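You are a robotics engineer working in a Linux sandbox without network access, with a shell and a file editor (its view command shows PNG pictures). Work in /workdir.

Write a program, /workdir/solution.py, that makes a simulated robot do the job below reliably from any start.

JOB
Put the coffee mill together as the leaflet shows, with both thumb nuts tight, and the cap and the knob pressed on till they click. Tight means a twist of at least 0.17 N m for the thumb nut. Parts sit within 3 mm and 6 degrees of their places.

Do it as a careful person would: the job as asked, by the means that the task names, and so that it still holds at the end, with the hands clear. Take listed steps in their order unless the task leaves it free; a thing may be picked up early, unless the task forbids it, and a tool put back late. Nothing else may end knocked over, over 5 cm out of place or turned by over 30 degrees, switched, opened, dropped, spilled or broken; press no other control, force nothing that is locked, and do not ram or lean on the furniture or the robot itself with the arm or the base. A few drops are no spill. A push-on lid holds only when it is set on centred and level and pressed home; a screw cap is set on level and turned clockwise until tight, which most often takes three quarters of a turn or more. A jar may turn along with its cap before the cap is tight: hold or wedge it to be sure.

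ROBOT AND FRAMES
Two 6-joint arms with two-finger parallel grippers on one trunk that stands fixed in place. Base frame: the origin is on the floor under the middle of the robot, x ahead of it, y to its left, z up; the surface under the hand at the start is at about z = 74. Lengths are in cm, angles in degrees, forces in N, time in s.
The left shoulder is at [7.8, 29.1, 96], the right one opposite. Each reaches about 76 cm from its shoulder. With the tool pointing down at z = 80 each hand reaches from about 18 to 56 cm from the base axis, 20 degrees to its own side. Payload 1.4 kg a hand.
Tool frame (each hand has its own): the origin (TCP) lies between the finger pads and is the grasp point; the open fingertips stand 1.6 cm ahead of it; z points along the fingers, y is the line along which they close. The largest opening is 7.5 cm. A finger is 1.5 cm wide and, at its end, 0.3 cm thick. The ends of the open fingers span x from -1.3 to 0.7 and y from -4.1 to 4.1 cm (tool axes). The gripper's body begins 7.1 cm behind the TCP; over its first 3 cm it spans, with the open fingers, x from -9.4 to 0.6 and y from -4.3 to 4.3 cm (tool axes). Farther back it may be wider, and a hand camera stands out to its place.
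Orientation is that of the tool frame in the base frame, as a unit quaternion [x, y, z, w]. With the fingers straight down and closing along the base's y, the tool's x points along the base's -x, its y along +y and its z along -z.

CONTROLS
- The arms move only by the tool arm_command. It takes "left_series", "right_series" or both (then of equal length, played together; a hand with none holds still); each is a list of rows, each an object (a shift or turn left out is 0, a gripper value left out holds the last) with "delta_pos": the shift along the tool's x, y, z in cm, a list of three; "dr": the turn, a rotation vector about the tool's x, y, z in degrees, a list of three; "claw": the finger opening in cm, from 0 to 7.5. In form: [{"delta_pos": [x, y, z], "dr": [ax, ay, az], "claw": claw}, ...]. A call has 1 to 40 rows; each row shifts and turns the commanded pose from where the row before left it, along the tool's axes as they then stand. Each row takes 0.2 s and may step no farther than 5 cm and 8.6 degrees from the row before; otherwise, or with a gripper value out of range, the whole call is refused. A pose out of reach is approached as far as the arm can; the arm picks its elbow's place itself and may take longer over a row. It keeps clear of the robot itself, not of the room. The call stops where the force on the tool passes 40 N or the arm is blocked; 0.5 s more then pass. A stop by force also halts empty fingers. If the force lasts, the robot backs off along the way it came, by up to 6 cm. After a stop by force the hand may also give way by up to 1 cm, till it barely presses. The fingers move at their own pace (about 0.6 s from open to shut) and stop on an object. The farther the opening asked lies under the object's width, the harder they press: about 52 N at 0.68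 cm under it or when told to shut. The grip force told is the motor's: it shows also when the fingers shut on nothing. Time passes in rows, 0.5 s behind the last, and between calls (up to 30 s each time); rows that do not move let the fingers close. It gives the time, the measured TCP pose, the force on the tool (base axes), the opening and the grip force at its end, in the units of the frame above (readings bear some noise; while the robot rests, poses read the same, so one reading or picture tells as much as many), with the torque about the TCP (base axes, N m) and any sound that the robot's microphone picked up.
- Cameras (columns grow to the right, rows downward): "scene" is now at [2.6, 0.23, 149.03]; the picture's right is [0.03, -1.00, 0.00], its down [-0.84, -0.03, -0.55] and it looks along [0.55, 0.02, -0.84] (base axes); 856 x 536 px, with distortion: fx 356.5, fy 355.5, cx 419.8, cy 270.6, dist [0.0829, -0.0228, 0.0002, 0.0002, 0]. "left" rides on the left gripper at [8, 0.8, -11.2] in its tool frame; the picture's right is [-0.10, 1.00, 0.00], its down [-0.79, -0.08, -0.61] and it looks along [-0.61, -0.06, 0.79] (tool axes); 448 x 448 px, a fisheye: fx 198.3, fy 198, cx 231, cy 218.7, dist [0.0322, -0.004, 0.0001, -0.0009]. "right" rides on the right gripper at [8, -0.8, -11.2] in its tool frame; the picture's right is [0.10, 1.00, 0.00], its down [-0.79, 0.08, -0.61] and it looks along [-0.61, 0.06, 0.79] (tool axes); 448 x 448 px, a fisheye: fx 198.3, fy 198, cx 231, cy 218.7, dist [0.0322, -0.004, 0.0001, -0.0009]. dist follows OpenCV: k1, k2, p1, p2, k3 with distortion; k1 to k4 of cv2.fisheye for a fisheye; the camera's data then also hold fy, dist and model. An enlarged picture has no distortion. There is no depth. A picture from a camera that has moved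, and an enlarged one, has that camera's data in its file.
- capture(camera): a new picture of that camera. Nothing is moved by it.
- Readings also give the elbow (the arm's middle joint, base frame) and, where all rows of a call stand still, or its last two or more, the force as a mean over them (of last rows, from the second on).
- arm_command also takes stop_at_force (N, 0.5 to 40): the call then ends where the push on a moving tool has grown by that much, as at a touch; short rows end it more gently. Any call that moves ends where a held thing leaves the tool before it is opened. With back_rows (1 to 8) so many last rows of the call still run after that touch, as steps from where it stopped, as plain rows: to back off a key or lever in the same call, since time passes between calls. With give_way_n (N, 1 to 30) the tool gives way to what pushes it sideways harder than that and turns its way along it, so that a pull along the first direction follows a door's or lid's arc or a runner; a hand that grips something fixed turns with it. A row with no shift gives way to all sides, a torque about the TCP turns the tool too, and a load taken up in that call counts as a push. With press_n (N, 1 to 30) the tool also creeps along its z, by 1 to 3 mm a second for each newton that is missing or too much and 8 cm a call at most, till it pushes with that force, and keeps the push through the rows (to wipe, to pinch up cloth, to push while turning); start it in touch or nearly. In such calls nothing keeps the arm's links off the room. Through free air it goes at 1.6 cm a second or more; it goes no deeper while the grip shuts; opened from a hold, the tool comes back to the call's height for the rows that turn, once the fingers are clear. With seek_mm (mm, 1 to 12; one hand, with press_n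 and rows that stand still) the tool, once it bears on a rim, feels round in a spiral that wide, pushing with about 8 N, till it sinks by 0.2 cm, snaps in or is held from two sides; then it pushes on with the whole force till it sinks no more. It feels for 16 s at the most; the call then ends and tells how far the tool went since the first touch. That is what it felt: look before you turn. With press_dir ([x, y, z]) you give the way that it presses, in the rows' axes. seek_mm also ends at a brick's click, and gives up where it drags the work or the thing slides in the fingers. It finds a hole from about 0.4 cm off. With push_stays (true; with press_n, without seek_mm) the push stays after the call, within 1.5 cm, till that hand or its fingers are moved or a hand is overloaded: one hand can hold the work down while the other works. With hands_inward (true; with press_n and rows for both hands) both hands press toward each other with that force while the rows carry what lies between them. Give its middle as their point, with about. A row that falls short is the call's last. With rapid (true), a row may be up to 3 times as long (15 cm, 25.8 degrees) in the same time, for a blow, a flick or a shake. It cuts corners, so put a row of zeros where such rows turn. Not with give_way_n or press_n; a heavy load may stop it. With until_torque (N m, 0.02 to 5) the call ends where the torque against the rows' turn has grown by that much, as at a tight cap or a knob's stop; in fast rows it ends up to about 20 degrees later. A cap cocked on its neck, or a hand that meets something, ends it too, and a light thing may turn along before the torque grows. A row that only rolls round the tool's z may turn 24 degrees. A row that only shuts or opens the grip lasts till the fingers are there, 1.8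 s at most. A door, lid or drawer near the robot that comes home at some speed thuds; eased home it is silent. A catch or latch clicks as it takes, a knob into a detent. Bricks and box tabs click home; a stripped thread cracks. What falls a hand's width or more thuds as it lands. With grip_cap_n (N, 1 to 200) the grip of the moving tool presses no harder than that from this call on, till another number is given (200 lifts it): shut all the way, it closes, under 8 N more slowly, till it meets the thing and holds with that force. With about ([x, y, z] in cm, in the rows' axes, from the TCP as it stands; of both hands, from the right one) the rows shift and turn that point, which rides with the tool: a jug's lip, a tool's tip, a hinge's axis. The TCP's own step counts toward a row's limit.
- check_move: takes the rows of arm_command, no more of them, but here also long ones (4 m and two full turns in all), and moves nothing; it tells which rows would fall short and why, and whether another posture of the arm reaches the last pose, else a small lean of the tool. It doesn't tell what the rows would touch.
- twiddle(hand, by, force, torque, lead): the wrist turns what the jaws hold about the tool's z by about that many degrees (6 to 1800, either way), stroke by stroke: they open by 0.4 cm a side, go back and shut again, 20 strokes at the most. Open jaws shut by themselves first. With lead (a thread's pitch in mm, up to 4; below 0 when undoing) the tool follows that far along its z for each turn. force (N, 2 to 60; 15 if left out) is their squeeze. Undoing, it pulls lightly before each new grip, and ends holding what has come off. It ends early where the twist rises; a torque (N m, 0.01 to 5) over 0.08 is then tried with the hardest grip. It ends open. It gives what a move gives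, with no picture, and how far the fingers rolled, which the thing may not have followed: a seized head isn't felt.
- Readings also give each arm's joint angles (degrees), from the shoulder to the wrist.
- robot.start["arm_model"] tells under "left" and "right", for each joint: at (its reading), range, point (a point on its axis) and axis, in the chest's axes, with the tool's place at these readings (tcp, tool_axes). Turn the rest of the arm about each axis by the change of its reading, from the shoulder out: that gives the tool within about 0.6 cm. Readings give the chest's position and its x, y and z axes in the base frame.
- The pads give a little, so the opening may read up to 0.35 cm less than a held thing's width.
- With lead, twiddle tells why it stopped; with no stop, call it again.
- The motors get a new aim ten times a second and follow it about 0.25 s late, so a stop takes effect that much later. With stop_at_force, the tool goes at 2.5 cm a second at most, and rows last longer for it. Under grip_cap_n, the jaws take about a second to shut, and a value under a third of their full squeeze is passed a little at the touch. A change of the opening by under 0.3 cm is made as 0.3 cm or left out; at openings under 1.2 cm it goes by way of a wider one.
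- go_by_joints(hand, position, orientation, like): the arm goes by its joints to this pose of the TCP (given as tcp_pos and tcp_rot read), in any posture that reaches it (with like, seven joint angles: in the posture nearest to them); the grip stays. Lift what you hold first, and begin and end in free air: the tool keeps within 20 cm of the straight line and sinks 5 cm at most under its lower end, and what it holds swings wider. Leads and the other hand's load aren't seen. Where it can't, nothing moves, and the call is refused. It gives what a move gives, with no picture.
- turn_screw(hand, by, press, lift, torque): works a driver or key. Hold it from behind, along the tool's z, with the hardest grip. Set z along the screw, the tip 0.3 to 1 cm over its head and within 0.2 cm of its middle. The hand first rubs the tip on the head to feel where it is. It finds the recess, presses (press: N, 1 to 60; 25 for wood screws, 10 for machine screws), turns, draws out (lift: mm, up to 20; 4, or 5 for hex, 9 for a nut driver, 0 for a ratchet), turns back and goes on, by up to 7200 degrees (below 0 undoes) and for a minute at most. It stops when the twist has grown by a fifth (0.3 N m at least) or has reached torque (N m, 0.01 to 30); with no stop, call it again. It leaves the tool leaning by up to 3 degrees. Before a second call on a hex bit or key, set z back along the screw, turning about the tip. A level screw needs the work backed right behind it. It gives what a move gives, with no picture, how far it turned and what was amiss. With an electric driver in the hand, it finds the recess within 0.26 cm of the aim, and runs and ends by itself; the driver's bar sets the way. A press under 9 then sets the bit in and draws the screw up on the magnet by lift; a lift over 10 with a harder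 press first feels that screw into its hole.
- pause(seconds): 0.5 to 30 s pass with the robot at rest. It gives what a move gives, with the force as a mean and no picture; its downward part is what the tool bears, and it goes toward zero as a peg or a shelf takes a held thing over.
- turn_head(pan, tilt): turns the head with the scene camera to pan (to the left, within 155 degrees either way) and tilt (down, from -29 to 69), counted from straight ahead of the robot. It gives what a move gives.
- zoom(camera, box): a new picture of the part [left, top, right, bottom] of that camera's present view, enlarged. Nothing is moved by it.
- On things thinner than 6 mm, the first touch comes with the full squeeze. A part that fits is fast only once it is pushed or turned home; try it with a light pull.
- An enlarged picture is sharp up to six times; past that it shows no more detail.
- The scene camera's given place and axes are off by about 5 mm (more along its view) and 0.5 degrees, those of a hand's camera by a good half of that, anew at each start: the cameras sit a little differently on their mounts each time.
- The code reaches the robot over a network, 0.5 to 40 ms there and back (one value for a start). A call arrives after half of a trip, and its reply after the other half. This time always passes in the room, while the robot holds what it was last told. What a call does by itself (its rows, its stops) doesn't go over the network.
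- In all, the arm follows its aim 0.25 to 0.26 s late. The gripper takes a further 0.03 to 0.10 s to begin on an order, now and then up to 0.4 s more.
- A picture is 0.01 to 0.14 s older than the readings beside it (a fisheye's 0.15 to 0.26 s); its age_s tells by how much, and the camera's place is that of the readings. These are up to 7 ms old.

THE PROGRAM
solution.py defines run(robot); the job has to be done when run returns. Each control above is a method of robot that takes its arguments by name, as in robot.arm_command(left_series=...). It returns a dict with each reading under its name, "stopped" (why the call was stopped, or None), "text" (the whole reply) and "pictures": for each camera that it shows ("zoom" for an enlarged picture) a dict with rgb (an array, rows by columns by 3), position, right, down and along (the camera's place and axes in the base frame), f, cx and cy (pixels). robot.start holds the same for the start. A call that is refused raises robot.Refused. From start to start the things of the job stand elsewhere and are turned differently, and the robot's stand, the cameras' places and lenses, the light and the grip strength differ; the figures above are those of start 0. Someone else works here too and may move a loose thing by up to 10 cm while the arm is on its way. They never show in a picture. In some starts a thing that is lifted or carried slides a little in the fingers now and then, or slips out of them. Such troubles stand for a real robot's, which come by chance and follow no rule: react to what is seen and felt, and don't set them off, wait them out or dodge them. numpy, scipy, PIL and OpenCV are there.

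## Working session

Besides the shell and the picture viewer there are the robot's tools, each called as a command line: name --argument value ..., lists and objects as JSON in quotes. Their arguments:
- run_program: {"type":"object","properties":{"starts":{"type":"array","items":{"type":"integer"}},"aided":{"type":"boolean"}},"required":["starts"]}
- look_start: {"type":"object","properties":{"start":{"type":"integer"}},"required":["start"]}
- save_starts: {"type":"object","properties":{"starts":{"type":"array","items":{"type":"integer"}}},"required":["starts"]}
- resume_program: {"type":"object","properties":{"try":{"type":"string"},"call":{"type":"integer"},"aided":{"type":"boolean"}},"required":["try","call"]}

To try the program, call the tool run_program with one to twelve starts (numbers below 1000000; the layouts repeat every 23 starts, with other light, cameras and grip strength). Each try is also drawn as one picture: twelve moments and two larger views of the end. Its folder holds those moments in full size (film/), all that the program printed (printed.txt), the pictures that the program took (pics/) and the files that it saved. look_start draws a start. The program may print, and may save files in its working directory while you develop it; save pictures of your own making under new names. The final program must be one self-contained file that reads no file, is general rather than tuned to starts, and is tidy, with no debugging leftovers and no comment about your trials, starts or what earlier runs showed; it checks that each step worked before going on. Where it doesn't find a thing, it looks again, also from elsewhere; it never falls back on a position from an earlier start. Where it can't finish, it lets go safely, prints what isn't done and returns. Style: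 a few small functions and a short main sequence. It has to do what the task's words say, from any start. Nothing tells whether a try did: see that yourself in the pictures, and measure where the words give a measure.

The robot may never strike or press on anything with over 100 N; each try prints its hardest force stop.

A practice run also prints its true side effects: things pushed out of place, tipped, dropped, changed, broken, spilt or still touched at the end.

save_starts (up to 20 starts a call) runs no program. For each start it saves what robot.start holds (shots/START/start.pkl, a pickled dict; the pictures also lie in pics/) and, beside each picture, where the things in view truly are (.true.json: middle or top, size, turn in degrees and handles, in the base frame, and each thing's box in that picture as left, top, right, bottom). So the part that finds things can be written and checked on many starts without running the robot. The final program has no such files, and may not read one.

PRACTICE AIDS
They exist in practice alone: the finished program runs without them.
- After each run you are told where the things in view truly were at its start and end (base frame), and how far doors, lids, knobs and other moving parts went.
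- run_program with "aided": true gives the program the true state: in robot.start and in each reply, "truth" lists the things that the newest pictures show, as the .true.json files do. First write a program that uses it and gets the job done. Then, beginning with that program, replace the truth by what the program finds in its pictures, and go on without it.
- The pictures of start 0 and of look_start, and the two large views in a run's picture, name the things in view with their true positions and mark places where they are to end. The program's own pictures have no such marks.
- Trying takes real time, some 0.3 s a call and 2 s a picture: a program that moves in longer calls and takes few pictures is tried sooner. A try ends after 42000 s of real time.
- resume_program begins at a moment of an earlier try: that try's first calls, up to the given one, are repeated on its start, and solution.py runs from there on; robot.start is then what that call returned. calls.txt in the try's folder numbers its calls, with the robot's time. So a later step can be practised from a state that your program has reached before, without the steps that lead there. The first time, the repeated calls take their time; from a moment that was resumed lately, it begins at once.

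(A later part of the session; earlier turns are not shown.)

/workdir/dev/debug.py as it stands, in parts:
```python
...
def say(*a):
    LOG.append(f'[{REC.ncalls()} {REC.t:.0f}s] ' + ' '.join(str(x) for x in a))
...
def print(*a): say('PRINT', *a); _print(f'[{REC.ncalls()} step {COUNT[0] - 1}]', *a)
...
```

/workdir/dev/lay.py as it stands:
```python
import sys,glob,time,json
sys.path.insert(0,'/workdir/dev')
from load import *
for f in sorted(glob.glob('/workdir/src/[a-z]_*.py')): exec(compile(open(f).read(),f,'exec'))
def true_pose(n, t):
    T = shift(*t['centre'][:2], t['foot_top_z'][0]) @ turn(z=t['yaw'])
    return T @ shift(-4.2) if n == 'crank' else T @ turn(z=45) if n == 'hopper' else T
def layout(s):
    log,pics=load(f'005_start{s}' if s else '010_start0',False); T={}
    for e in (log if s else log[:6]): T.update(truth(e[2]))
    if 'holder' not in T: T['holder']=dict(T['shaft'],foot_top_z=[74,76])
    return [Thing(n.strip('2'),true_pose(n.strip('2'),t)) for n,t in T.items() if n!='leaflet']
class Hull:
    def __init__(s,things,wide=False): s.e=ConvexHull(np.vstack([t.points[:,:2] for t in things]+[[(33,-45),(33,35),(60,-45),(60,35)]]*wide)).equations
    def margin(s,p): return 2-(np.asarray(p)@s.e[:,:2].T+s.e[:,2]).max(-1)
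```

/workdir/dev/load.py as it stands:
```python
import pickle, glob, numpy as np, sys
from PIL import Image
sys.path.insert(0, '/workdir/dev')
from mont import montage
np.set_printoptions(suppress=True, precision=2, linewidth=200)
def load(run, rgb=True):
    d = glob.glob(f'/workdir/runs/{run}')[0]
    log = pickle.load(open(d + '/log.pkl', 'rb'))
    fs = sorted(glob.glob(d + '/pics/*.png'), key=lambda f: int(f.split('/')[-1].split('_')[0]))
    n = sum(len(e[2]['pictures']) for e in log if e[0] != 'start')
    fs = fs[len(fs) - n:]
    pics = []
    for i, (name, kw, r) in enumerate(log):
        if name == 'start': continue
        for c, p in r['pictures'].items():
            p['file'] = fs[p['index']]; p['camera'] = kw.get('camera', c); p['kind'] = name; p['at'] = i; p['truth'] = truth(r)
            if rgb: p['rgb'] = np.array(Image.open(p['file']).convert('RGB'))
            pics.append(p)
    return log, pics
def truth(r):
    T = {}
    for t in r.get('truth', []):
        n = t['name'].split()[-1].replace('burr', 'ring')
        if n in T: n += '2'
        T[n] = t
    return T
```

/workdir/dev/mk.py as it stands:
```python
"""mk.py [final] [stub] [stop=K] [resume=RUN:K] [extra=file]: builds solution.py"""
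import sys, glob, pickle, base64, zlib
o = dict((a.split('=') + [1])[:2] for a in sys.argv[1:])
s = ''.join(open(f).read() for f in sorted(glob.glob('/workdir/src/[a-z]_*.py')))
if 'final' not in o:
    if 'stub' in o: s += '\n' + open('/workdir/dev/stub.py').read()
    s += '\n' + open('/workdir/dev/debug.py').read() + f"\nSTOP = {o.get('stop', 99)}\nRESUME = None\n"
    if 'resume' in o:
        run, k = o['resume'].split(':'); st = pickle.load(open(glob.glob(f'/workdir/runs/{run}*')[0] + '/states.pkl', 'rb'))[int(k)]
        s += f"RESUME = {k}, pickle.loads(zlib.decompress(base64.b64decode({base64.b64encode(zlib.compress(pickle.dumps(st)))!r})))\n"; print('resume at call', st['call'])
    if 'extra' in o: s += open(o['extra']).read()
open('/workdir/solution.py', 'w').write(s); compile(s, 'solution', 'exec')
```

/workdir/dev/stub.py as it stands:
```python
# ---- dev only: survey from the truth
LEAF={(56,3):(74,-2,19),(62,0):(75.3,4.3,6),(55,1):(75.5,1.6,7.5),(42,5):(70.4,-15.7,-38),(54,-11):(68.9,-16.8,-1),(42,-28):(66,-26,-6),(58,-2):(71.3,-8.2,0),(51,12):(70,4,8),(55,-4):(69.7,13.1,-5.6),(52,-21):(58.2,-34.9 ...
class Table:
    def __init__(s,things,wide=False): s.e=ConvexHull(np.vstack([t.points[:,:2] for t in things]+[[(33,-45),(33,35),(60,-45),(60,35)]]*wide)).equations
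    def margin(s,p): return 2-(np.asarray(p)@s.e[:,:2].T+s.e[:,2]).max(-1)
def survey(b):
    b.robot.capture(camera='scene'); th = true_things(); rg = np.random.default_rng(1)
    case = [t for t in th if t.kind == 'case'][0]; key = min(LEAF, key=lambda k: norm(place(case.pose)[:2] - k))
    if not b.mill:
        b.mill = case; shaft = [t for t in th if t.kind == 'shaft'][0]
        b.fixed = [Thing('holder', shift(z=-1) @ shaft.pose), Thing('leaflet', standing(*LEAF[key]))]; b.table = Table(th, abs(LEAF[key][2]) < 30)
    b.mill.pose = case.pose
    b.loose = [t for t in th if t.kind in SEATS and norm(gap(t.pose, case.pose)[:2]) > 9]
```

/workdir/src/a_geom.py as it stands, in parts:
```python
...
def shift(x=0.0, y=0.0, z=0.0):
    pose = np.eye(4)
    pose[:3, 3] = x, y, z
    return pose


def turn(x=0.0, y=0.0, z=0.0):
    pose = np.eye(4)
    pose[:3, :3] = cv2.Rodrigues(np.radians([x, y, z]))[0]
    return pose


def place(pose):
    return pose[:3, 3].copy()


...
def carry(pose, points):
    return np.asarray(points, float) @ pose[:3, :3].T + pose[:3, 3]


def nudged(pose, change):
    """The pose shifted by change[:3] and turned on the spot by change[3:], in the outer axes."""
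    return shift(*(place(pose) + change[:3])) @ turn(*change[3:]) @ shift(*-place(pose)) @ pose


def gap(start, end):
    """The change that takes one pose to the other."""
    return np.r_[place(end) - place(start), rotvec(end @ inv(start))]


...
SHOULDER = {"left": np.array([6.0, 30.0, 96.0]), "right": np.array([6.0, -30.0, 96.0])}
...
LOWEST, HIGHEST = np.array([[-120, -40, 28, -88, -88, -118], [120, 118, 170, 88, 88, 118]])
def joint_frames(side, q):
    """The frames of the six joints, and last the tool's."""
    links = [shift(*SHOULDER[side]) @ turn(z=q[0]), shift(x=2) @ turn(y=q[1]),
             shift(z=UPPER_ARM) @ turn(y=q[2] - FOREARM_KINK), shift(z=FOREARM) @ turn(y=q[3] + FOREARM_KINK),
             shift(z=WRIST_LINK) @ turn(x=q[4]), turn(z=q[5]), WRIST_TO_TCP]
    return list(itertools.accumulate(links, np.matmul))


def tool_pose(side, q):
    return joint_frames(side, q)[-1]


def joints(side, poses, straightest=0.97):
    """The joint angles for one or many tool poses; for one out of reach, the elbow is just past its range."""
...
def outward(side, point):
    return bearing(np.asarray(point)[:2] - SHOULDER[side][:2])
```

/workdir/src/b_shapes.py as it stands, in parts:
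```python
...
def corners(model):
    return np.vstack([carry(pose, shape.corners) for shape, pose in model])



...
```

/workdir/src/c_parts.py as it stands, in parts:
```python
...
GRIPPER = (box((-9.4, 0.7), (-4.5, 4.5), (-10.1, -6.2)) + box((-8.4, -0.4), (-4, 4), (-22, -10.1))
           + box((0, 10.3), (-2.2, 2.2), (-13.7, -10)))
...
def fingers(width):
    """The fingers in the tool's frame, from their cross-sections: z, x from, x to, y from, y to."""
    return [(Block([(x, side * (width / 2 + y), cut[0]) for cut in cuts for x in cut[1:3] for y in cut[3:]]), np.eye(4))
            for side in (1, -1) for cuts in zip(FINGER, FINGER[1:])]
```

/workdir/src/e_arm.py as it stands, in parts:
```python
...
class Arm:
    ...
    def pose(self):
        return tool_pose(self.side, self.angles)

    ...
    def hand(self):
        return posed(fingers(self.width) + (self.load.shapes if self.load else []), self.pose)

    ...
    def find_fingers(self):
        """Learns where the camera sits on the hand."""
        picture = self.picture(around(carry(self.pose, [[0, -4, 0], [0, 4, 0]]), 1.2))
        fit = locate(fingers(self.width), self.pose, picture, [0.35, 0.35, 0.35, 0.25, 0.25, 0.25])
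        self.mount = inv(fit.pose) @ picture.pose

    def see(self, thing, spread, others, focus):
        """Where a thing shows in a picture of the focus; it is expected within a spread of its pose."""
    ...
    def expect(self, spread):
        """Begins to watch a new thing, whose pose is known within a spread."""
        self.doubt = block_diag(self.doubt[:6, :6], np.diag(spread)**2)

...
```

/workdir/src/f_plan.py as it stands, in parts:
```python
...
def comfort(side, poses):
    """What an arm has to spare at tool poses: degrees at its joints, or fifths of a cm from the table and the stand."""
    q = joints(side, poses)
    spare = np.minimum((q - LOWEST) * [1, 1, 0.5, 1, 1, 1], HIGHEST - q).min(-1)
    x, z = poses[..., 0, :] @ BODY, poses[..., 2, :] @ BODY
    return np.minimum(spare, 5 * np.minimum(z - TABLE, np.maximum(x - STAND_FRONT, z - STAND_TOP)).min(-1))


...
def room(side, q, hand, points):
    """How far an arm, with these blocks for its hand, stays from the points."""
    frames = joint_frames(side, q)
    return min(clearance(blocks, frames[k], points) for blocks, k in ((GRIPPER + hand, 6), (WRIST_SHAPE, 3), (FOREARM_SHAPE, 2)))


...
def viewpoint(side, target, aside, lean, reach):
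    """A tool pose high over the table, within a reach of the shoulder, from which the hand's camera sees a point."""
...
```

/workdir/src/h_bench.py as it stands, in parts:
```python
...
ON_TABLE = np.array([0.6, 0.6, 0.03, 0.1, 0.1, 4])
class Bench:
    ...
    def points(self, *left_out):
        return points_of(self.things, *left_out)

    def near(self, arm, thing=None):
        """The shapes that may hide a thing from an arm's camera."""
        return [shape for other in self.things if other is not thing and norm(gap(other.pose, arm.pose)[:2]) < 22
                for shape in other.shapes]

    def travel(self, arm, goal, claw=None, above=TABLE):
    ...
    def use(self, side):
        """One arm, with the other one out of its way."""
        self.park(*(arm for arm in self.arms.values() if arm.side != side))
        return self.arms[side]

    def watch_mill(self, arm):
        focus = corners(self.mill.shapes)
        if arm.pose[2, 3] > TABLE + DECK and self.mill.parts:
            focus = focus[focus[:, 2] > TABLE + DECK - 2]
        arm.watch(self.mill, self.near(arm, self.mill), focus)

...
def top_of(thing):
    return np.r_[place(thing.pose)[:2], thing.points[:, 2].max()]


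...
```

run_program --starts '[4]' --aided true

```text
start 4: the program ran to its end; ended at 833 s after 451 calls; force stops 0; side effects: none; picture: runs/024_start4/film.png
truly, at the start (base frame, cm): coffee mill case middle [53.9, -11.1, 79.7], turned 153.0 degrees; burr shaft middle [49.6, -25.3, 81.7], turned -97.0 degrees; ring burr middle [34.3, -37.1, 75.4], turned 118.0 degrees; bean hopper middle [54.8, 9.5, 76.3], turned 73.0 degrees; hopper lid middle [33.6, 33.7, 74.8], turned -71.0 degrees; steel spacer middle [42.8, -26.9, 74.5], turned -96.0 degrees; mill crank middle [59.6, -31.3, 75.0], turned 138.0 degrees; grounds drawer middle [36.9, 14.1, 76.2], turned -41.0 degrees; thumb nut middle [57.0, 20.9, 74.7], turned -92.0 degrees; thumb nut middle [52.0, 21.3, 74.7], turned 160.0 degrees; shaft cap middle [35.6, -44.2, 74.9], turned -24.0 degrees; crank knob middle [32.1, -4.9, 75.7], turned -77.0 degrees; shaft holder middle [49.6, -25.3, 75.0], turned -97.0 degrees
truly, at the end (base frame, cm): coffee mill case middle [42.1, -8.8, 79.7], turned -138.0 degrees; burr shaft middle [42.1, -8.8, 86.1], turned -52.0 degrees; ring burr middle [42.1, -8.8, 83.3], turned 85.0 degrees; bean hopper middle [42.1, -8.9, 86.0], turned 42.0 degrees; hopper lid middle [33.6, 33.7, 74.8], turned -71.0 degrees; steel spacer middle [42.8, -26.9, 74.5], turned -96.0 degrees; mill crank middle [59.6, -31.3, 75.0], turned 138.0 degrees; grounds drawer middle [36.9, 14.1, 76.2], turned -41.0 degrees; thumb nut middle [42.5, -1.7, 84.8], turned -130.0 degrees; thumb nut middle [61.4, 23.8, 74.7], turned 139.0 degrees; shaft cap middle [35.6, -44.2, 74.9], turned -24.0 degrees; crank knob middle [31.0, -5.9, 75.7], turned -105.0 degrees
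[450 step 7] Trouble: the nut is not where it should be
[450 step 7] Not done: the second nut, tightening it, the lid, the spacer, the crank, the cap, pressing it on, the knob, pressing it on, the drawer, shutting it
real 1525 cpu 40 pics 55 feels 1
```

```bash
cd /workdir; cut -c1-170 runs/024_start4/log.txt | head -120
```

```text
[0 0s] STEP 0 looking the case over
[5 19s] fingers left 0.56 [  8.13   0.75 -11.22]
[7 21s]   watch l case 0.83 [-1.32  3.98 -4.48  4.52  5.30  0.72] off [0.00 0.00 0.00 0.00 0.00 0.00]
[9 25s]   watch l case 0.84 [ 0.75 -0.21  0.76  0.05 -0.19  0.32] off [-0.86 -2.34  1.17 -5.60  0.28  1.54]
[11 29s]   watch l case 0.90 [-0.05 -0.21  0.18 -0.17  0.00 -0.05] off [-1.31 -0.14 -0.99 -5.57  0.12  0.52]
[14 45s] fingers right 0.59 [  7.77  -0.71 -11.00]
[16 47s]   watch r case 0.71 [-2.71  1.52 -0.78 -1.33  1.04  4.32] off [0.00 0.00 0.00 0.00 0.00 0.00]
[18 51s]   watch r case 0.87 [ 0.01  0.15 -0.20  0.13 -0.12  0.03] off [-1.49  0.84 -1.37 -0.92 -0.40  2.61]
[20 56s]   watch r case 0.81 [ 0.35 -0.01  0.10  0.52 -0.43 -0.11] off [-1.59  0.35 -1.00 -0.75 -0.45  2.24]
[20 56s] STEP 1 setting the case within reach
[20 56s] site [ 44.00 -10.00  74.00] -140
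[22 66s]   watch r case 0.89 [-0.03 -0.01 -0.04 -0.25 -0.20 -0.00] off [-1.40  0.14 -0.63 -0.66 -0.18  2.62]
[23 70s]     ease settle [-0.04  0.01 -0.11 -0.04  0.23  0.25]
[24 70s]   watch r case 0.87 [ 0.04 -0.04  0.05 -0.06  0.14 -0.09] off [-1.47  0.07 -0.60 -0.59 -0.30  2.65]
[25 74s]     ease reach_down [-0.15  0.04 -0.29 -0.03  0.18 -0.05]
[26 80s]     grip (4.5,) 2.19
[31 92s]   watch r case 0.81 [ 0.11 -0.17  0.09  0.81 -0.28 -2.47] off [-1.44  0.10 -0.58 -0.66 -0.29  2.69]
[33 99s]   watch r case 0.85 [-0.22 -0.33  0.00 -0.50  0.41  0.21] off [-1.24  0.23 -0.69 -0.41  0.01  2.88]
[34 103s]     ease settle [-0.07  0.10  0.02 -0.10 -0.15  0.14]
[35 103s]   watch r case 0.84 [-0.04  0.03  0.07 -0.10  0.38 -0.12] off [-1.21  0.18 -0.66 -0.63 -0.03  3.05]
[36 107s]     ease reach_down [-0.08 -0.19 -0.03 -0.19  0.05 -0.25]
[37 113s]     grip (4.5,) 2.76
[42 120s]   watch r case 0.84 [-0.39  0.06  0.06 -0.03  0.12  0.31] off [-1.20  0.18 -0.65 -0.75  0.03  3.15]
[44 123s]   watch r case 0.84 [-0.14 -0.03  0.00 -0.21  0.28  0.07] off [-1.24  0.24 -0.71 -0.79  0.04  3.18]
[45 127s]     ease settle [ 0.04 -0.03 -0.09  0.12  0.02 -0.02]
[46 127s]   watch r case 0.84 [ 0.08  0.03  0.04  0.11  0.06 -0.03] off [-1.25  0.22 -0.72 -0.88  0.03  3.23]
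[47 131s]     ease reach_down [ 0.00 -0.11 -0.05 -0.05  0.07 -0.02]
[48 137s]     grip (4.5,) 2.76
[53 144s]   watch r case 0.85 [-0.34  0.04  0.05 -0.24  0.26 -0.70] off [-1.23  0.23 -0.69 -0.89  0.07  3.25]
[53 144s] STEP 2 the shaft
[53 144s] pick right shaft [ 49.60 -25.30  75.00] lean 20 w 0.89 q [ 7.00 31.00 92.00 37.00  5.00 13.00]
[55 149s]   watch r shaft 0.70 [ 0.92 -0.84  0.12 -0.06 -0.03 -2.99] off [-1.27  0.26 -0.73 -1.00  0.05  3.28]
[56 153s]     ease settle [-0.09 -0.13  0.07 -0.01 -0.06 -0.25]
[57 153s]   watch r shaft 0.73 [-0.02  0.07  0.04 -0.07 -0.15 -2.33] off [-1.10  0.17 -0.47 -1.06  0.03  3.34]
[58 158s]     ease reach_down [-0.03  0.06 -0.06  0.11  0.02  0.17]
[59 159s]     grip (0,) 0.81
[61 162s]   see_load r shaft 0.72 [ 0.21  0.07 -0.18  0.35 -0.06  3.84] off 
[63 166s]   watch r case 0.85 [ 0.02  0.35 -0.05  0.58 -0.43  0.22] off [-1.12  0.19 -0.48 -1.05  0.03  3.34]
[64 169s]     ease settle [-0.17 -0.03 -0.25 -0.39  0.67 -0.19]
[65 172s]     ease settle [-0.07 -0.07 -0.24 -0.15  0.12  0.20]
[66 172s]   see_load r shaft 0.70 [-0.01 -0.04  0.03 -0.08 -0.17  1.27] off 
[67 172s]   watch r case 0.85 [ 0.08 -0.03 -0.08  0.33 -0.03 -0.28] off [-1.19  0.35 -0.65 -0.72  0.17  3.37]
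[68 175s]     ease settle [-0.04  0.03  0.06  0.26  0.03  0.05]
[69 178s]     ease slide_home [ 0.11  0.08  0.00  0.05 -0.04  0.01]
[70 181s]     ease slide_home [ 0.10  0.03  0.05  0.03 -0.29 -0.13]
[71 184s]     ease slide_home [ 0.07  0.05  0.18  0.17 -0.00 -0.08]
[74 188s]   check_seated r shaft 0.77 [ 0.02 -0.02  0.25  0.51 -0.38 -3.65] off 
[74 188s]   TRUE case [-1.00  0.39  0.03  1.31] shaft[0.0, 0.0, 5.4]y86t0
[74 188s] STEP 3 the ring burr
[74 188s] pick right ring [ 34.30 -37.10  74.00] lean 35 w 4.03 q [-27.00  21.00 134.00  22.00 -35.00 -84.00]
[76 198s]   watch r ring 0.81 [ 0.35 -0.74 -0.16 -0.17  0.83  0.12] off [-1.13  0.38 -0.70 -0.64  0.24  3.32]
[77 202s]     ease settle [-0.18  0.01 -0.21  0.09  0.23  0.12]
[78 202s]   watch r ring 0.85 [ 0.05 -0.02 -0.14 -0.26  0.94  0.04] off [-1.08  0.29 -0.72 -0.59  0.19  3.32]
[79 205s]     ease reach_down [-0.08 -0.02 -0.05  0.09  0.03 -0.18]
[80 207s]     grip (0,) 3.96
[82 209s]   see_load r ring 0.87 [-0.02  0.14 -0.08 -0.22  0.81  0.00] off 
[84 218s]   watch r case 0.87 [0.06 0.09 0.10 0.33 0.24 0.09] off [-1.08  0.13 -0.59 -0.64  0.15  3.28]
[85 222s]     ease settle [-0.55 -0.09 -0.46 -0.34  1.20 -0.25]
[86 224s]     ease settle [-0.14 -0.00 -0.16 -0.02  0.13  0.29]
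[87 224s]   see_load r ring 0.83 [ 0.04  0.03 -0.03  0.13  0.04 -0.00] off 
[88 224s]   watch r case 0.89 [-0.10  0.21  0.06  0.18  0.17  0.12] off [-1.03  0.05 -0.38 -0.74  0.25  3.09]
[89 227s]     ease settle [ 0.08  0.02  0.16 -0.01 -0.16  0.06]
[90 230s]     ease settle [ 0.09  0.04  0.04 -0.00 -0.02 -0.07]
[91 232s]     ease settle [ 0.08 -0.02 -0.09 -0.04  0.00 -0.34]
[92 234s]     ease settle [ 0.11 -0.04  0.04 -0.04 -0.17  0.17]
[93 238s]     ease slide_home [-0.10 -0.01  0.06  0.14  0.16 -0.26]
[94 241s]     ease slide_home [-0.07  0.02  0.01  0.11  0.15 -0.15]
[95 244s]     ease slide_home [-0.09  0.03 -0.00  0.12  0.27 -0.25]
[96 248s]     ease slide_home [-0.14  0.04 -0.08 -0.02  0.38 -0.31]
[97 251s]     ease slide_home [ 0.07  0.16  0.18  0.04  0.14 -0.30]
[98 254s]     ease slide_home [ 0.09  0.10  0.13  0.27 -0.07 -0.11]
[101 259s]   check_seated r ring 0.97 [-0.17 -0.13  0.20 -0.15  0.21  0.01] off 
[101 259s]   TRUE case [-1.06  0.35 -0.01  0.99] shaft[0.0, 0.0, 5.4]y86t0 ring[0.0, 0.0, 7.9]y-136t0
[101 259s] STEP 4 the hopper
[102 267s] pick left hopper [54.80  9.50 74.00] lean 41 w 1.9 q [-21.00  43.00  98.00  -2.00   7.00   8.00]
[104 276s]   watch l hopper 0.75 [ 2.68 -1.08 -0.07  0.21  0.29  0.13] off [-1.16 -0.06 -0.99 -5.56  0.18  0.82]
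[105 281s]     ease settle [-0.14  0.19 -0.10  0.11  0.17 -0.04]
[106 283s]     ease settle [ 0.07 -0.03 -0.05 -0.06 -0.04  0.15]
[107 283s]   watch l hopper 0.87 [ 0.03 -0.19  0.07  0.03  0.15 -1.99] off [-1.17 -1.00  0.52 -6.23  0.21  0.79]
[108 286s]     ease reach_down [-0.01  0.02  0.02 -0.05  0.15  0.01]
[109 287s]     grip (0,) 1.77
[111 289s]   see_load l hopper 0.88 [ 0.10 -0.12 -0.03 -1.11 -0.65  5.07] off 
[113 295s]   watch l case 0.88 [ 0.85 -0.41  0.23 -0.30 -0.06  0.04] off [-1.01 -0.85  0.36 -6.24  0.16  0.78]
[114 298s]     ease settle [-0.52  0.40 -1.06  1.53  1.62  0.13]
[115 301s]     ease settle [ 0.09 -0.00 -0.00  0.04 -0.04 -0.09]
[116 301s]   see_load l hopper 0.87 [-0.01  0.01  0.00  0.00  0.07  0.13] off 
[117 301s]   watch l case 0.87 [0.12 0.05 0.05 0.06 0.14 0.12] off [-1.25 -1.25  1.26 -6.51  0.06  0.73]
[118 304s]     ease settle [ 0.01 -0.09  0.22 -0.02 -0.25  0.02]
[119 307s]     ease settle [-0.02 -0.02 -0.16  0.05  0.27  0.00]
[120 309s]     ease settle [-0.03  0.19 -0.06  0.17  0.06  0.10]
[121 312s]     ease settle [ 0.10 -0.11  0.23 -0.19 -0.32 -0.06]
[122 315s]     ease slide_home [-0.13  0.02 -0.14 -0.04  0.42 -0.24]
[123 318s]     ease slide_home [-0.17 -0.01 -0.22 -0.02  0.28 -0.18]
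[124 322s]     ease slide_home [-0.16  0.04 -0.05  0.07  0.13  0.06]
[125 325s]     ease slide_home [-0.07  0.05  0.08  0.01  0.04  0.09]
[126 328s]     ease slide_home [-0.08 -0.09  0.14 -0.07  0.05 -0.10]
[129 332s]   check_seated l hopper 0.83 [-0.17  0.05 -0.00 -0.04  0.23 -0.18] off 
[129 332s]   TRUE case [-1.64  0.66 -0.06  1.08] shaft[0.0, 0.0, 5.4]y86t0 ring[0.1, -0.1, 7.9]y-136t0 hopper[0.0, -0.1, 9.7]y-135t0
[129 332s] STEP 5 the first nut
[129 332s] pick left nut [57.00 20.90 74.00] lean 28 w 2.35 q [-9.00 51.00 85.00 17.00  4.00  7.00]
[132 339s]   watch l nut 0.92 [ 2.17 -0.95 -0.04  0.78  1.08 -0.15] off [-1.31 -1.27  1.35 -6.58  0.08  0.76]
[133 344s]     ease settle [-0.03  0.10  0.02 -0.05  0.09 -0.17]
[134 344s]   watch l nut 0.74 [ 0.12 -0.20  0.09  0.56  1.23 -0.05] off [-1.22 -1.64  2.03 -6.81  0.09  0.78]
[135 346s]     ease reach_for [-0.17 -0.02 -0.19 -0.01  0.09  0.04]
[136 349s]     ease reach_down [-0.00  0.05 -0.05  0.00  0.33  0.15]
[137 350s]     grip (0,) 2.19
[139 352s]   see_load l nut 0.74 [ 0.18  0.00  0.10  0.52  1.39 -0.00] off 
[141 357s]   watch l case 0.83 [-0.24  0.35 -0.31  0.18  0.17  0.09] off [-1.13 -1.49  1.91 -6.73  0.09  0.79]
[143 360s]   watch l case 0.82 [ 0.07  0.00 -0.06 -0.04  0.00  0.15] off [-1.16 -1.33  1.32 -6.56  0.10  0.75]
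[144 363s]     ease settle [-0.23  0.06 -0.12  0.04  0.57  0.07]
[145 366s]     ease settle [-0.08  0.07 -0.18  0.17  0.03 -0.06]
[146 366s]   see_load l nut 0.69 [-0.02  0.02  0.02  0.01 -0.04 -0.00] off 
[147 366s]   watch l case 0.83 [ 0.05 -0.05 -0.02 -0.00 -0.11  0.04] off [-1.19 -1.36  1.32 -6.54  0.10  0.76]
[148 369s]     ease settle [ 0.16  0.05  0.06  0.03 -0.28  0.12]
[149 371s]     ease settle [-0.09 -0.03 -0.02  0.12  0.20  0.21]
[150 373s]     ease settle [ 0.01 -0.04 -0.01 -0.06 -0.02 -0.18]
[151 376s]     ease slide_home [ 0.15 -0.08  0.59 -0.48 -0.63 -0.21]
[151 376s]   FEEL at [-0.07  0.18  0.94]
[158 406s]   found at [-0.09 -0.05  0.57]
[159 409s]     ease slide_home [-0.02  0.07  0.30  0.16  0.13 -0.27]
```

```bash
cd /workdir; cut -c1-190 runs/024_start4/log.txt | sed -n '121,150p;' ; echo ...; cut -c1-190 runs/024_start4/log.txt | tail -22
```

```text
[162 412s]   check_seated l nut 0.68 [-0.05  0.19  0.16  0.33  1.00  0.03] off 
[162 412s]   TRUE case [-1.59  0.53  0.02  0.89] shaft[0.0, 0.0, 5.4]y86t0 ring[0.1, -0.1, 7.9]y-136t0 hopper[0.1, -0.1, 9.7]y-135t0 nut[-5.0, -5.0, 10.7]y37t0
[162 412s] STEP 6 tightening it
[163 413s]     grip (3.3,) 3.42
[165 417s]   watch l case 0.82 [-1.29  0.60 -1.24  1.27  2.12 -0.12] off [-1.18 -1.37  1.35 -6.52  0.13  0.76]
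[167 421s]   watch l case 0.85 [ 0.72 -0.24  0.90 -0.15 -0.55 -0.31] off [-0.87 -2.35  1.51 -6.81  0.61  1.97]
[168 425s]     ease settle [-0.11  0.18 -0.25  0.22  0.29 -0.12]
[169 427s]     ease settle [ 0.09 -0.09  0.22 -0.19 -0.06 -0.02]
[170 429s]     ease settle [-0.04  0.03 -0.14  0.06 -0.06 -0.04]
[171 433s]     ease tighten [ 0.11  0.01  0.15 -0.02 -0.06  0.17]
[172 434s]     grip (0,) 2.22
[190 450s]   wrench [ 0.05  0.15  0.05  0.14  0.05  0.09  0.06  0.06  0.05  0.10  0.07  0.05  0.04  0.02 -0.01  0.03  0.04 -0.06] 2.16
[192 457s]     grip (0,) 2.28
[193 460s]   >> stopped in row 8 (left hand): the torque grew by the amount asked; the commanded pose is now the measured one
[206 472s]   wrench [ 0.07  0.06  0.04  0.03  0.00  0.07  0.06  0.05  0.01 -0.04  0.01  0.02] 2.28
[208 478s]     grip (0,) 2.25
[209 483s]   >> stopped in row 13 (left hand): the torque grew by the amount asked; the commanded pose is now the measured one
[217 490s]   wrench [-0.07 -0.03  0.02  0.07  0.02  0.02  0.02] 2.16
[219 496s]     grip (0,) 2.25
[220 499s]   >> stopped in row 8 (left hand): the torque grew by the amount asked; the commanded pose is now the measured one
[233 511s]   wrench [ 0.07  0.03  0.07  0.08  0.06  0.10 -0.01  0.04  0.03  0.03  0.08 -0.02] 2.25
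[235 517s]     grip (0,) 2.28
[236 521s]   >> stopped in row 8 (left hand): the torque grew by the amount asked; the commanded pose is now the measured one
[249 532s]   wrench [ 0.03  0.04  0.04  0.01  0.01 -0.02  0.05  0.01  0.04 -0.01 -0.01 -0.01] 2.28
[251 538s]     grip (0,) 2.16
[252 541s]   >> stopped in row 6 (left hand): the torque grew by the amount asked; the commanded pose is now the measured one
[268 556s]   wrench [-0.06  0.08  0.07  0.05  0.05  0.06  0.07  0.03  0.05  0.05  0.02 -0.07 -0.05 -0.01 -0.02] 2.13
[270 562s]     grip (0,) 2.25
[271 567s]   >> stopped in row 11 (left hand): the torque grew by the amount asked; the commanded pose is now the measured one
[281 576s]   wrench [0.06 0.03 0.06 0.01 0.01 0.06 0.01 0.02 0.09] 2.25
...
[391 738s]     grip (0,) 2.25
[392 741s]   >> stopped in row 8 (left hand): the torque grew by the amount asked; the commanded pose is now the measured one
[405 753s]   wrench [0.06 0.04 0.04 0.06 0.03 0.06 0.05 0.01 0.02 0.04 0.03 0.01] 2.25
[407 759s]     grip (0,) 2.28
[408 764s]   >> stopped in row 11 (left hand): the torque grew by the amount asked; the commanded pose is now the measured one
[418 773s]   wrench [-0.07  0.00  0.01  0.08  0.06  0.00  0.01 -0.04 -0.02] 2.25
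[420 779s]     grip (0,) 2.13
[421 782s]   >> stopped in row 7 (left hand): the torque grew by the amount asked; the commanded pose is now the measured one
[435 795s]   wrench [-0.08  0.06  0.06 -0.01  0.03  0.06  0.02  0.04  0.02  0.01  0.01  0.03 -0.05] 2.1
[437 801s]     grip (0,) 2.25
[438 805s]   >> stopped in row 11 (left hand): the torque grew by the amount asked; the commanded pose is now the measured one
[441 808s]   wrench [0.21 0.37] 2.13
[444 810s]   watch l case 0.82 [ 0.32 -0.18  0.31 -0.58 -1.20  0.44] off [-0.85 -2.78  3.15 -7.37  0.92  2.17]
[445 810s]   check_seated l nut 0.67 [-0.01  0.19  0.16  0.47 -0.02 -0.02] off 
[445 810s]   TRUE case [-1.03  0.15 -0.04  2.41] shaft[-0.0, 0.0, 5.4]y86t0 ring[-0.0, 0.0, 7.9]y-137t0 hopper[0.1, 0.1, 9.7]y-135t0 nut[-5.0, -5.0, 10.1]y8t0
[445 810s] STEP 7 the second nut
[445 810s] pick left nut [52.00 21.30 74.00] lean 35 w 2.35 q [-14.00  40.00 109.00  -1.00 -13.00 -20.00]
[447 819s]   watch l nut 0.76 [ 1.27 -0.52 -0.07  0.39  1.83  0.10] off [-0.87 -2.55  3.15 -7.01  0.87  1.86]
[448 823s]     ease settle [ 0.15 -0.03  0.12  0.02 -0.21  0.08]
[450 823s]   watch l nut 0.16 [ 0.65  0.83  1.00  0.35 -0.27 -0.00] off [-0.85 -2.69  3.36 -7.07  0.86  1.85]
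[450 823s] PRINT Trouble: the nut is not where it should be
[450 823s] PRINT Not done: the second nut, tightening it, the lid, the spacer, the crank, the cap, pressing it on, the knob, pressing it on, the drawer, shutting it
```

```bash
cd /workdir
cat > tmp/x_cal.py <<'E'
def many_views(bench):
    rg = np.random.default_rng(0); start = bench.mill.pose.copy()
    for side in SHOULDER:
        arm = bench.use(side); qs = []; target = top_of(bench.mill) - [0, 0, 4]; far = max(28, norm((target - SHOULDER[side])[:2]) - 22)
        bench.travel(arm, viewpoint(side, top_of(bench.mill), 0, 10, 30), claw=7.5); arm.find_fingers(); bench.mill.pose = start.copy(); arm.expect(ON_TABLE / 5); bench.watch_mill(arm); bench.watch_mill(arm)
        for _ in range(200000):
            q = rg.uniform(LOWEST + 9, HIGHEST - 9); q[0] = outward(side, target) + rg.uniform(-35, 35); q[1] = rg.uniform(-10, 80); q[3] = rg.uniform(85, 185) - q[1] - q[2]; P = tool_pose(side, q); v = carry(inv(P @ arm.mount), target)
            if norm(v) < far and v[2] / norm(v) > .85 and comfort(side, P) > 8 and carry(P, corners(GRIPPER + fingers(7.5)))[:, 2].min() > 90.5 and room(side, q, fingers(7.5), bench.points()) > 2.9: qs.append(q)
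            if len(qs) == 22: break
        while qs:
            q = qs.pop(int(np.argmin([np.abs(q - arm.angles).max() for q in qs])))
            try:
                bench.travel(arm, tool_pose(side, q)); arm.see(bench.mill, [.8, .8, .8, 1.5, 1.5, 1.5], bench.near(arm, bench.mill) + arm.hand(), corners(bench.mill.shapes))
            except Trouble as e: say(e)
STEPS = [('views', many_views)]
E
python dev/mk.py stub extra=tmp/x_cal.py
```

```text
(no output)
```

run_program --starts '[4,2,6,7]' --aided true

```text
start 4: the program ran to its end; ended at 203 s after 101 calls; force stops 0; side effects: none; picture: runs/025_start4/film.png
truly, at the start (base frame, cm): coffee mill case middle [53.9, -11.1, 79.7], turned 153.0 degrees; burr shaft middle [49.6, -25.3, 81.7], turned -97.0 degrees; ring burr middle [34.3, -37.1, 75.4], turned 118.0 degrees; bean hopper middle [54.8, 9.5, 76.3], turned 73.0 degrees; hopper lid middle [33.6, 33.7, 74.8], turned -71.0 degrees; steel spacer middle [42.8, -26.9, 74.5], turned -96.0 degrees; mill crank middle [59.6, -31.3, 75.0], turned 138.0 degrees; grounds drawer middle [36.9, 14.1, 76.2], turned -41.0 degrees; thumb nut middle [57.0, 20.9, 74.7], turned -92.0 degrees; thumb nut middle [52.0, 21.3, 74.7], turned 160.0 degrees; shaft cap middle [35.6, -44.2, 74.9], turned -24.0 degrees; crank knob middle [32.1, -4.9, 75.7], turned -77.0 degrees; shaft holder middle [49.6, -25.3, 75.0], turned -97.0 degrees
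truly, at the end (base frame, cm): coffee mill case middle [53.9, -11.1, 79.7], turned 153.0 degrees; burr shaft middle [49.6, -25.3, 81.7], turned -97.0 degrees; ring burr middle [34.3, -37.1, 75.4], turned 118.0 degrees; bean hopper middle [54.8, 9.5, 76.3], turned 73.0 degrees; hopper lid middle [33.6, 33.7, 74.8], turned -71.0 degrees; steel spacer middle [42.8, -26.9, 74.5], turned -96.0 degrees; mill crank middle [59.6, -31.3, 75.0], turned 138.0 degrees; grounds drawer middle [36.9, 14.1, 76.2], turned -41.0 degrees; thumb nut middle [57.0, 20.9, 74.7], turned -92.0 degrees; thumb nut middle [52.0, 21.3, 74.7], turned 160.0 degrees; shaft cap middle [35.6, -44.2, 74.9], turned -24.0 degrees; crank knob middle [32.1, -4.9, 75.7], turned -77.0 degrees
real 154 cpu 24 pics 51 feels 0

start 2: the program ran to its end; ended at 214 s after 104 calls; force stops 0; side effects: none; picture: runs/025_start2/film.png
truly, at the start (base frame, cm): coffee mill case middle [55.3, 0.8, 79.7], turned -152.0 degrees; burr shaft middle [46.8, -19.4, 81.7], turned -58.0 degrees; ring burr middle [34.9, -5.1, 75.4], turned 113.0 degrees; bean hopper middle [57.6, 21.5, 76.3], turned -95.0 degrees; hopper lid middle [54.4, 40.0, 74.8], turned 96.0 degrees; steel spacer middle [67.2, -23.7, 74.5], turned 112.0 degrees; mill crank middle [46.8, -41.3, 75.0], turned -65.0 degrees; grounds drawer middle [37.7, 15.8, 76.2], turned -2.0 degrees; thumb nut middle [44.3, 30.0, 74.7], turned -67.0 degrees; thumb nut middle [33.9, 33.5, 74.7], turned -171.0 degrees; shaft cap middle [42.8, -10.7, 74.9], turned -160.0 degrees; crank knob middle [39.0, -26.4, 75.7], turned 47.0 degrees; shaft holder middle [46.8, -19.4, 75.0], turned -58.0 degrees
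truly, at the end (base frame, cm): coffee mill case middle [55.3, 0.8, 79.7], turned -152.0 degrees; burr shaft middle [46.8, -19.4, 81.7], turned -58.0 degrees; ring burr middle [34.9, -5.1, 75.4], turned 113.0 degrees; bean hopper middle [57.6, 21.5, 76.3], turned -95.0 degrees; hopper lid middle [54.4, 40.0, 74.8], turned 96.0 degrees; steel spacer middle [67.2, -23.7, 74.5], turned 112.0 degrees; mill crank middle [46.8, -41.3, 75.0], turned -65.0 degrees; grounds drawer middle [37.7, 15.8, 76.2], turned -2.0 degrees; thumb nut middle [44.3, 30.0, 74.7], turned -67.0 degrees; thumb nut middle [33.9, 33.5, 74.7], turned -171.0 degrees; shaft cap middle [42.8, -10.7, 74.9], turned -160.0 degrees; crank knob middle [39.0, -26.4, 75.7], turned 47.0 degrees
real 158 cpu 22 pics 53 feels 0

start 6: the program ran to its end; ended at 204 s after 107 calls; force stops 0; side effects: none; picture: runs/025_start6/film.png
truly, at the start (base frame, cm): coffee mill case middle [58.2, -2.3, 79.7], turned 17.0 degrees; burr shaft middle [51.0, -19.5, 81.7], turned -64.0 degrees; ring burr middle [42.3, -34.8, 75.4], turned 162.0 degrees; bean hopper middle [58.5, 19.5, 76.3], turned -135.0 degrees; hopper lid middle [40.3, 12.6, 74.8], turned -78.0 degrees; steel spacer middle [41.8, -21.0, 74.5], turned 144.0 degrees; mill crank middle [54.5, -42.9, 75.0], turned -110.0 degrees; grounds drawer middle [37.9, 29.0, 76.2], turned 124.0 degrees; thumb nut middle [46.5, -9.4, 74.7], turned -57.0 degrees; thumb nut middle [39.2, 5.5, 74.7], turned 166.0 degrees; shaft cap middle [48.5, -30.4, 74.9], turned 74.0 degrees; crank knob middle [69.5, -33.4, 75.7], turned -163.0 degrees; shaft holder middle [51.0, -19.5, 75.0], turned -64.0 degrees
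truly, at the end (base frame, cm): coffee mill case middle [58.2, -2.3, 79.7], turned 17.0 degrees; burr shaft middle [51.0, -19.5, 81.7], turned -64.0 degrees; ring burr middle [42.3, -34.8, 75.4], turned 162.0 degrees; bean hopper middle [58.5, 19.5, 76.3], turned -135.0 degrees; hopper lid middle [40.3, 12.6, 74.8], turned -78.0 degrees; steel spacer middle [41.8, -21.0, 74.5], turned 144.0 degrees; mill crank middle [54.5, -42.9, 75.0], turned -110.0 degrees; grounds drawer middle [37.9, 29.0, 76.2], turned 124.0 degrees; thumb nut middle [46.5, -9.4, 74.7], turned -57.0 degrees; thumb nut middle [39.2, 5.5, 74.7], turned 166.0 degrees; shaft cap middle [48.5, -30.4, 74.9], turned 74.0 degrees; crank knob middle [69.5, -33.4, 75.7], turned -163.0 degrees
real 154 cpu 23 pics 56 feels 0

start 7: the program ran to its end; ended at 204 s after 103 calls; force stops 0; side effects: none; picture: runs/025_start7/film.png
truly, at the start (base frame, cm): coffee mill case middle [50.8, 12.0, 79.7], turned 29.0 degrees; burr shaft middle [53.3, -15.1, 81.7], turned -102.0 degrees; ring burr middle [47.2, -6.5, 75.4], turned 55.0 degrees; bean hopper middle [47.3, 41.9, 76.3], turned 155.0 degrees; hopper lid middle [32.7, 35.4, 74.8], turned -105.0 degrees; steel spacer middle [39.1, -10.3, 74.5], turned 13.0 degrees; mill crank middle [53.4, -36.9, 75.0], turned -87.0 degrees; grounds drawer middle [33.3, 21.5, 76.2], turned -13.0 degrees; thumb nut middle [30.3, -4.1, 74.7], turned 134.0 degrees; thumb nut middle [32.7, 43.1, 74.7], turned -10.0 degrees; shaft cap middle [58.7, -22.0, 74.9], turned -116.0 degrees; crank knob middle [30.6, -22.5, 75.7], turned -11.0 degrees; shaft holder middle [53.3, -15.1, 75.0], turned -102.0 degrees
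truly, at the end (base frame, cm): coffee mill case middle [50.8, 12.0, 79.7], turned 29.0 degrees; burr shaft middle [53.3, -15.1, 81.7], turned -102.0 degrees; ring burr middle [47.2, -6.5, 75.4], turned 55.0 degrees; bean hopper middle [47.3, 41.9, 76.3], turned 155.0 degrees; hopper lid middle [32.7, 35.4, 74.8], turned -105.0 degrees; steel spacer middle [39.1, -10.3, 74.5], turned 13.0 degrees; mill crank middle [53.4, -36.9, 75.0], turned -87.0 degrees; grounds drawer middle [33.3, 21.5, 76.2], turned -13.0 degrees; thumb nut middle [30.3, -4.1, 74.7], turned 134.0 degrees; thumb nut middle [32.7, 43.1, 74.7], turned -10.0 degrees; shaft cap middle [58.7, -22.0, 74.9], turned -116.0 degrees; crank knob middle [30.6, -22.5, 75.7], turned -11.0 degrees
real 156 cpu 24 pics 51 feels 0
```

```bash
cd /workdir/dev; cat > t14.py <<'E'
from lay import *
from scipy.optimize import least_squares
def data(s,side):
    log=pickle.load(open(f'/workdir/runs/025_start{s}/log.pkl','rb')); C=[t for t in layout(s) if t.kind=='case'][0].pose
    N=[e[1] for e in log if e[0]=='note' and e[1]['side']==side and e[1]['share']>.68]
    return C,[(joints(side,n['tool'],1)-n['offsets'],inv(n['tool'])@n['fit']) for n in N]
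def grav(side,q):
    F=joint_frames(side,q); ax=np.array([f[:3,k] for f,k in zip(F,(2,1,1,1,0,2))]); t=np.zeros(6)
    for j,p,m in ((1,(0,0,13),1.2),(2,(0,0,13),1.),(3,(0,0,5),.45),(4,(0,0,2),.4),(5,(2,0,6),.8)):
        c=carry(F[j],p)
        for i in range(j+1): t[i]+=np.cross(c-place(F[i]),[0,0,-m*9.81/100])@ax[i]
    return t
def fit(s,side,use,show=False):
    C,D=data(s,side); G=[grav(side,q) for q,_ in D]
    sig=np.r_[[3]*6,[.06,.06,.03,.02,.02,.3],np.array([.5]*3+[3]*3)*('tool' in use)+np.array([.05]*3+[.3]*3),np.array([1,1,1,4,8,10])*('grav' in use),np.ones(6)*('lash' in use),np.array([.5]*3+[1]*3)*('base' in use),np.ones(6)*.02*('scale' in use)]
    def res(x):
        p=x*sig; r=[]
        for (q,rel),g in zip(D,G):
            B=shift(*SHOULDER[side]); B=nudged(B,p[30:36])@inv(B)
            T=B@tool_pose(side,q+p[:6]+p[18:24]*g+p[24:30]*np.tanh(g/.03)+p[36:]*(q-[0,30,90,30,0,0]))@shift(*p[12:15])@turn(*p[15:18])
            r.append(gap(T,nudged(C,p[6:12])@inv(rel)))
        return np.array(r)
    act=sig>0
    def full(y): x=np.zeros(len(sig)); x[act]=y; return x
    o=least_squares(lambda y:np.r_[(res(full(y))/[.06,.06,.06,.15,.15,.15]).ravel(),y],np.zeros(act.sum()),max_nfev=6)
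    r=res(full(o.x)); p=full(o.x)*sig
    print(s,side[0],len(D),use,'rms',np.sqrt((r**2).mean(0)),'off',p[:6],*[(k,p[i:i+6].round(2).tolist()) for k,i in (('tool',12),('grav',18),('lash',24),('base',30),('scale',36)) if k in use])
    if show:
        for (q,_),x in zip(D,r): print(q.round(),x)
if __name__=='__main__':
  for s,side in ((4,'left'),(4,'right'),(2,'left')):
    for use in ('','tool','grav','lash','base','scale'): fit(s,side,use)
E
OMP_NUM_THREADS=1 python t14.py
```

```text
4 l 23  rms [0.21 0.15 0.23 0.22 0.21 0.2 ] off [-1.54 -1.34  1.51 -6.36  0.2   0.95]
4 l 23 tool rms [0.21 0.14 0.22 0.22 0.21 0.2 ] off [-1.55 -1.16  1.28 -6.32  0.2   0.48] ('tool', [0.03, 0.05, -0.33, 0.06, -0.43, 0.43])
4 l 23 grav rms [0.21 0.15 0.12 0.19 0.29 0.16] off [-1.5  -3.15  3.31 -6.29  0.28  0.97] ('grav', [-0.0, 0.14, -0.29, 0.14, 0.42, 2.16])
4 l 23 lash rms [0.21 0.14 0.23 0.22 0.23 0.17] off [-1.53 -1.2   1.27 -5.32  0.23  0.94] ('lash', [0.0, -0.13, 0.14, -0.94, 0.12, 0.18])
4 l 23 base rms [0.14 0.1  0.09 0.2  0.19 0.17] off [-0.46  0.26 -0.69 -6.09  0.23  0.84] ('base', [-2.66, 0.69, 0.38, 0.14, 0.02, -0.05])
4 l 23 scale rms [0.18 0.14 0.13 0.23 0.34 0.25] off [-1.31 -2.31  2.44 -6.67  0.22  0.98] ('scale', [0.01, -0.01, -0.03, -0.01, -0.0, -0.0])
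4 r 23  rms [0.07 0.12 0.09 0.28 0.23 0.17] off [-0.13 -0.62  0.95 -1.61 -0.01  2.8 ]
4 r 23 tool rms [0.07 0.11 0.09 0.28 0.23 0.17] off [-0.13 -0.61  0.97 -1.64 -0.01  1.41] ('tool', [-0.03, 0.15, -0.22, -0.07, 0.08, 1.3])
4 r 23 grav rms [0.08 0.12 0.07 0.25 0.2  0.15] off [-0.13 -1.5   1.   -1.7  -0.03  2.82] ('grav', [-0.0, 0.07, 0.03, 0.14, -0.1, -1.75])
4 r 23 lash rms [0.07 0.12 0.08 0.26 0.19 0.15] off [-0.13 -0.53  0.79 -1.73 -0.03  2.8 ] ('lash', [-0.0, -0.06, 0.09, 0.16, -0.05, -0.16])
4 r 23 base rms [0.06 0.11 0.03 0.25 0.19 0.14] off [-0.29  0.54  0.56 -1.7  -0.33  3.02] ('base', [-0.61, -0.1, 0.12, -0.2, -0.88, -0.03])
4 r 23 scale rms [0.07 0.12 0.07 0.24 0.21 0.18] off [-0.25 -1.15  1.55 -1.67 -0.03  2.81] ('scale', [0.01, 0.0, -0.01, -0.01, 0.0, 0.0])
2 l 21  rms [0.07 0.12 0.1  0.17 0.15 0.2 ] off [ 1.94  0.09  0.36  1.08  4.16 -1.01]
2 l 21 tool rms [0.07 0.12 0.1  0.17 0.15 0.2 ] off [ 1.94  0.09  0.39  1.06  4.16 -0.51] ('tool', [-0.02, -0.08, -0.07, 0.0, -0.26, -0.39])
2 l 21 grav rms [0.07 0.11 0.09 0.15 0.14 0.19] off [ 1.94 -0.34 -1.25  1.02  4.19 -1.  ] ('grav', [-0.0, 0.03, 0.3, -0.02, 0.47, -0.94])
2 l 21 lash rms [0.07 0.12 0.1  0.17 0.15 0.2 ] off [ 1.94  0.06  0.34  0.94  4.17 -1.  ] ('lash', [-0.0, 0.01, 0.04, 0.11, 0.03, -0.06])
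2 l 21 base rms [0.07 0.1  0.04 0.12 0.16 0.17] off [ 1.48  0.2   0.51  0.89  4.48 -1.29] ('base', [0.26, 0.26, 0.12, 0.55, -0.39, 0.16])
2 l 21 scale rms [0.07 0.12 0.1  0.15 0.14 0.2 ] off [ 1.97 -0.15  0.64  0.98  4.18 -0.99] ('scale', [0.0, -0.0, -0.0, -0.0, -0.0, 0.0])
```

```bash
cd /workdir/dev; cat > t15.py <<'E'
from t14 import *
fit(4,'left','',True)
log=pickle.load(open(f'/workdir/runs/025_start4/log.pkl','rb'))
print({k:v for k,v in log[0][2].items() if 'chest' in k}, log[0][2]['pictures']['left'])
for e in log[8:40:3]:
    r=e[2]
    if 'left_tcp_pos' in r:
        P=shift(*r['left_tcp_pos']); P[:3,:3]=Rotation.from_quat(r['left_tcp_rot']).as_matrix(); print(joints('left',P),r['left_joint angles'])
C,D=data(4,'left'); print([round(norm(place(r))) for q,r in D])
E
OMP_NUM_THREADS=1 python t15.py
```

```text
4 l 23  rms [0.21 0.15 0.23 0.22 0.21 0.2 ] off [-1.54 -1.34  1.51 -6.36  0.2   0.95]
[-40.   6. 102.  62.  -0.   0.] [ 0.1  -0.15  0.34 -0.3  -0.15 -0.01]
[-40.   6. 102.  62.  -0.   0.] [ 0.14 -0.1   0.31 -0.39 -0.16 -0.1 ]
[-36.  43.  66.  46.  35. -42.] [-0.2   0.03 -0.07  0.05 -0.1  -0.31]
[-18.  38.  81.  34.  50. -47.] [ 0.05  0.03  0.08  0.1  -0.01 -0.34]
[-37.  37.  83.  29.  31. -74.] [ 0.11  0.14  0.03  0.13 -0.14  0.06]
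[-51.  31.  83.  23.   3. -80.] [-0.01 -0.11 -0.    0.09  0.05  0.05]
[ -59.   19.   97.   27.  -28. -103.] [ 0.04 -0.09  0.23 -0.31  0.06 -0.2 ]
[-32.  45.  58.  66.  17. -89.] [-0.15  0.17 -0.17 -0.08 -0.29 -0.06]
[ -26.   43.   46.   68.   18. -108.] [-0.24  0.21 -0.22 -0.28 -0.3  -0.13]
[ -18.   42.   73.   46.   64. -106.] [-0.14 -0.03  0.01  0.21 -0.03 -0.03]
[ -9.  49.  57.  68.  51. -55.] [-0.15  0.18 -0.16  0.09 -0.15 -0.33]
[-26.  43.  45.  84.   8. -37.] [-0.01  0.33 -0.18 -0.06 -0.19  0.26]
[-57.  43.  54.  70. -11.  -6.] [-0.12 -0.02 -0.21 -0.06 -0.06  0.2 ]
[-48.  51.  48.  67. -44.  33.] [-0.24  0.11 -0.33 -0.59 -0.33  0.05]
[-51.  42.  50.  65. -20.  42.] [-0.08 -0.06 -0.11  0.01 -0.05  0.3 ]
[-42.  41.  57.  57.  -3.  35.] [-0.16 -0.09 -0.05  0.01  0.   -0.13]
[-49.  36.  73.  48. -22.  53.] [ 0.   -0.    0.01 -0.03 -0.13  0.28]
[-51.  53.  42.  61. -13.  84.] [-0.28  0.28 -0.33 -0.21 -0.41  0.28]
[-51.  43.  60.  28. -31.  98.] [ 0.14 -0.11  0.16  0.22  0.6   0.14]
[-19.  10. 115.   1.  14.  40.] [ 0.33  0.07  0.51 -0.11 -0.08 -0.06]
[-14.  41.  75.  12.  46.  84.] [-0.13  0.03  0.09 -0.14 -0.08  0.08]
[-12.  57.  42.  65.  56.   7.] [-0.68  0.24 -0.29  0.35 -0.07 -0.35]
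[-15.  29. 108. -12.  65. -95.] [ 0.2   0.2   0.39 -0.03 -0.18 -0.07]
{'chest position': [0.0, -0.0, 96.0], 'chest axes': [[1.0, -0.0004, 0.0], [0.0004, 1.0, 0.0], [0.0, 0.0, 1.0]]} {'position': array([ 19.37,  44.71, 112.28]), 'right': array([0.09, 1.  , 0.  ]), 'down': array([ 0.8 , -0.07,  0.59]), 'along': array([ 0.59, -0.05, -0.8 ]), 'f': 198.3, 'cx': 231.0, 'cy': 218.7, 'fy': 198.0, 'dist': array([ 0.03, -0.  ,  0.  , -0.  ]), 'model': 'fisheye', 'age_s': 0.237}
[40, 40, 26, 27, 25, 31, 32, 24, 31, 31, 31, 32, 30, 27, 29, 26, 25, 24, 32, 35, 32, 28, 32]
```

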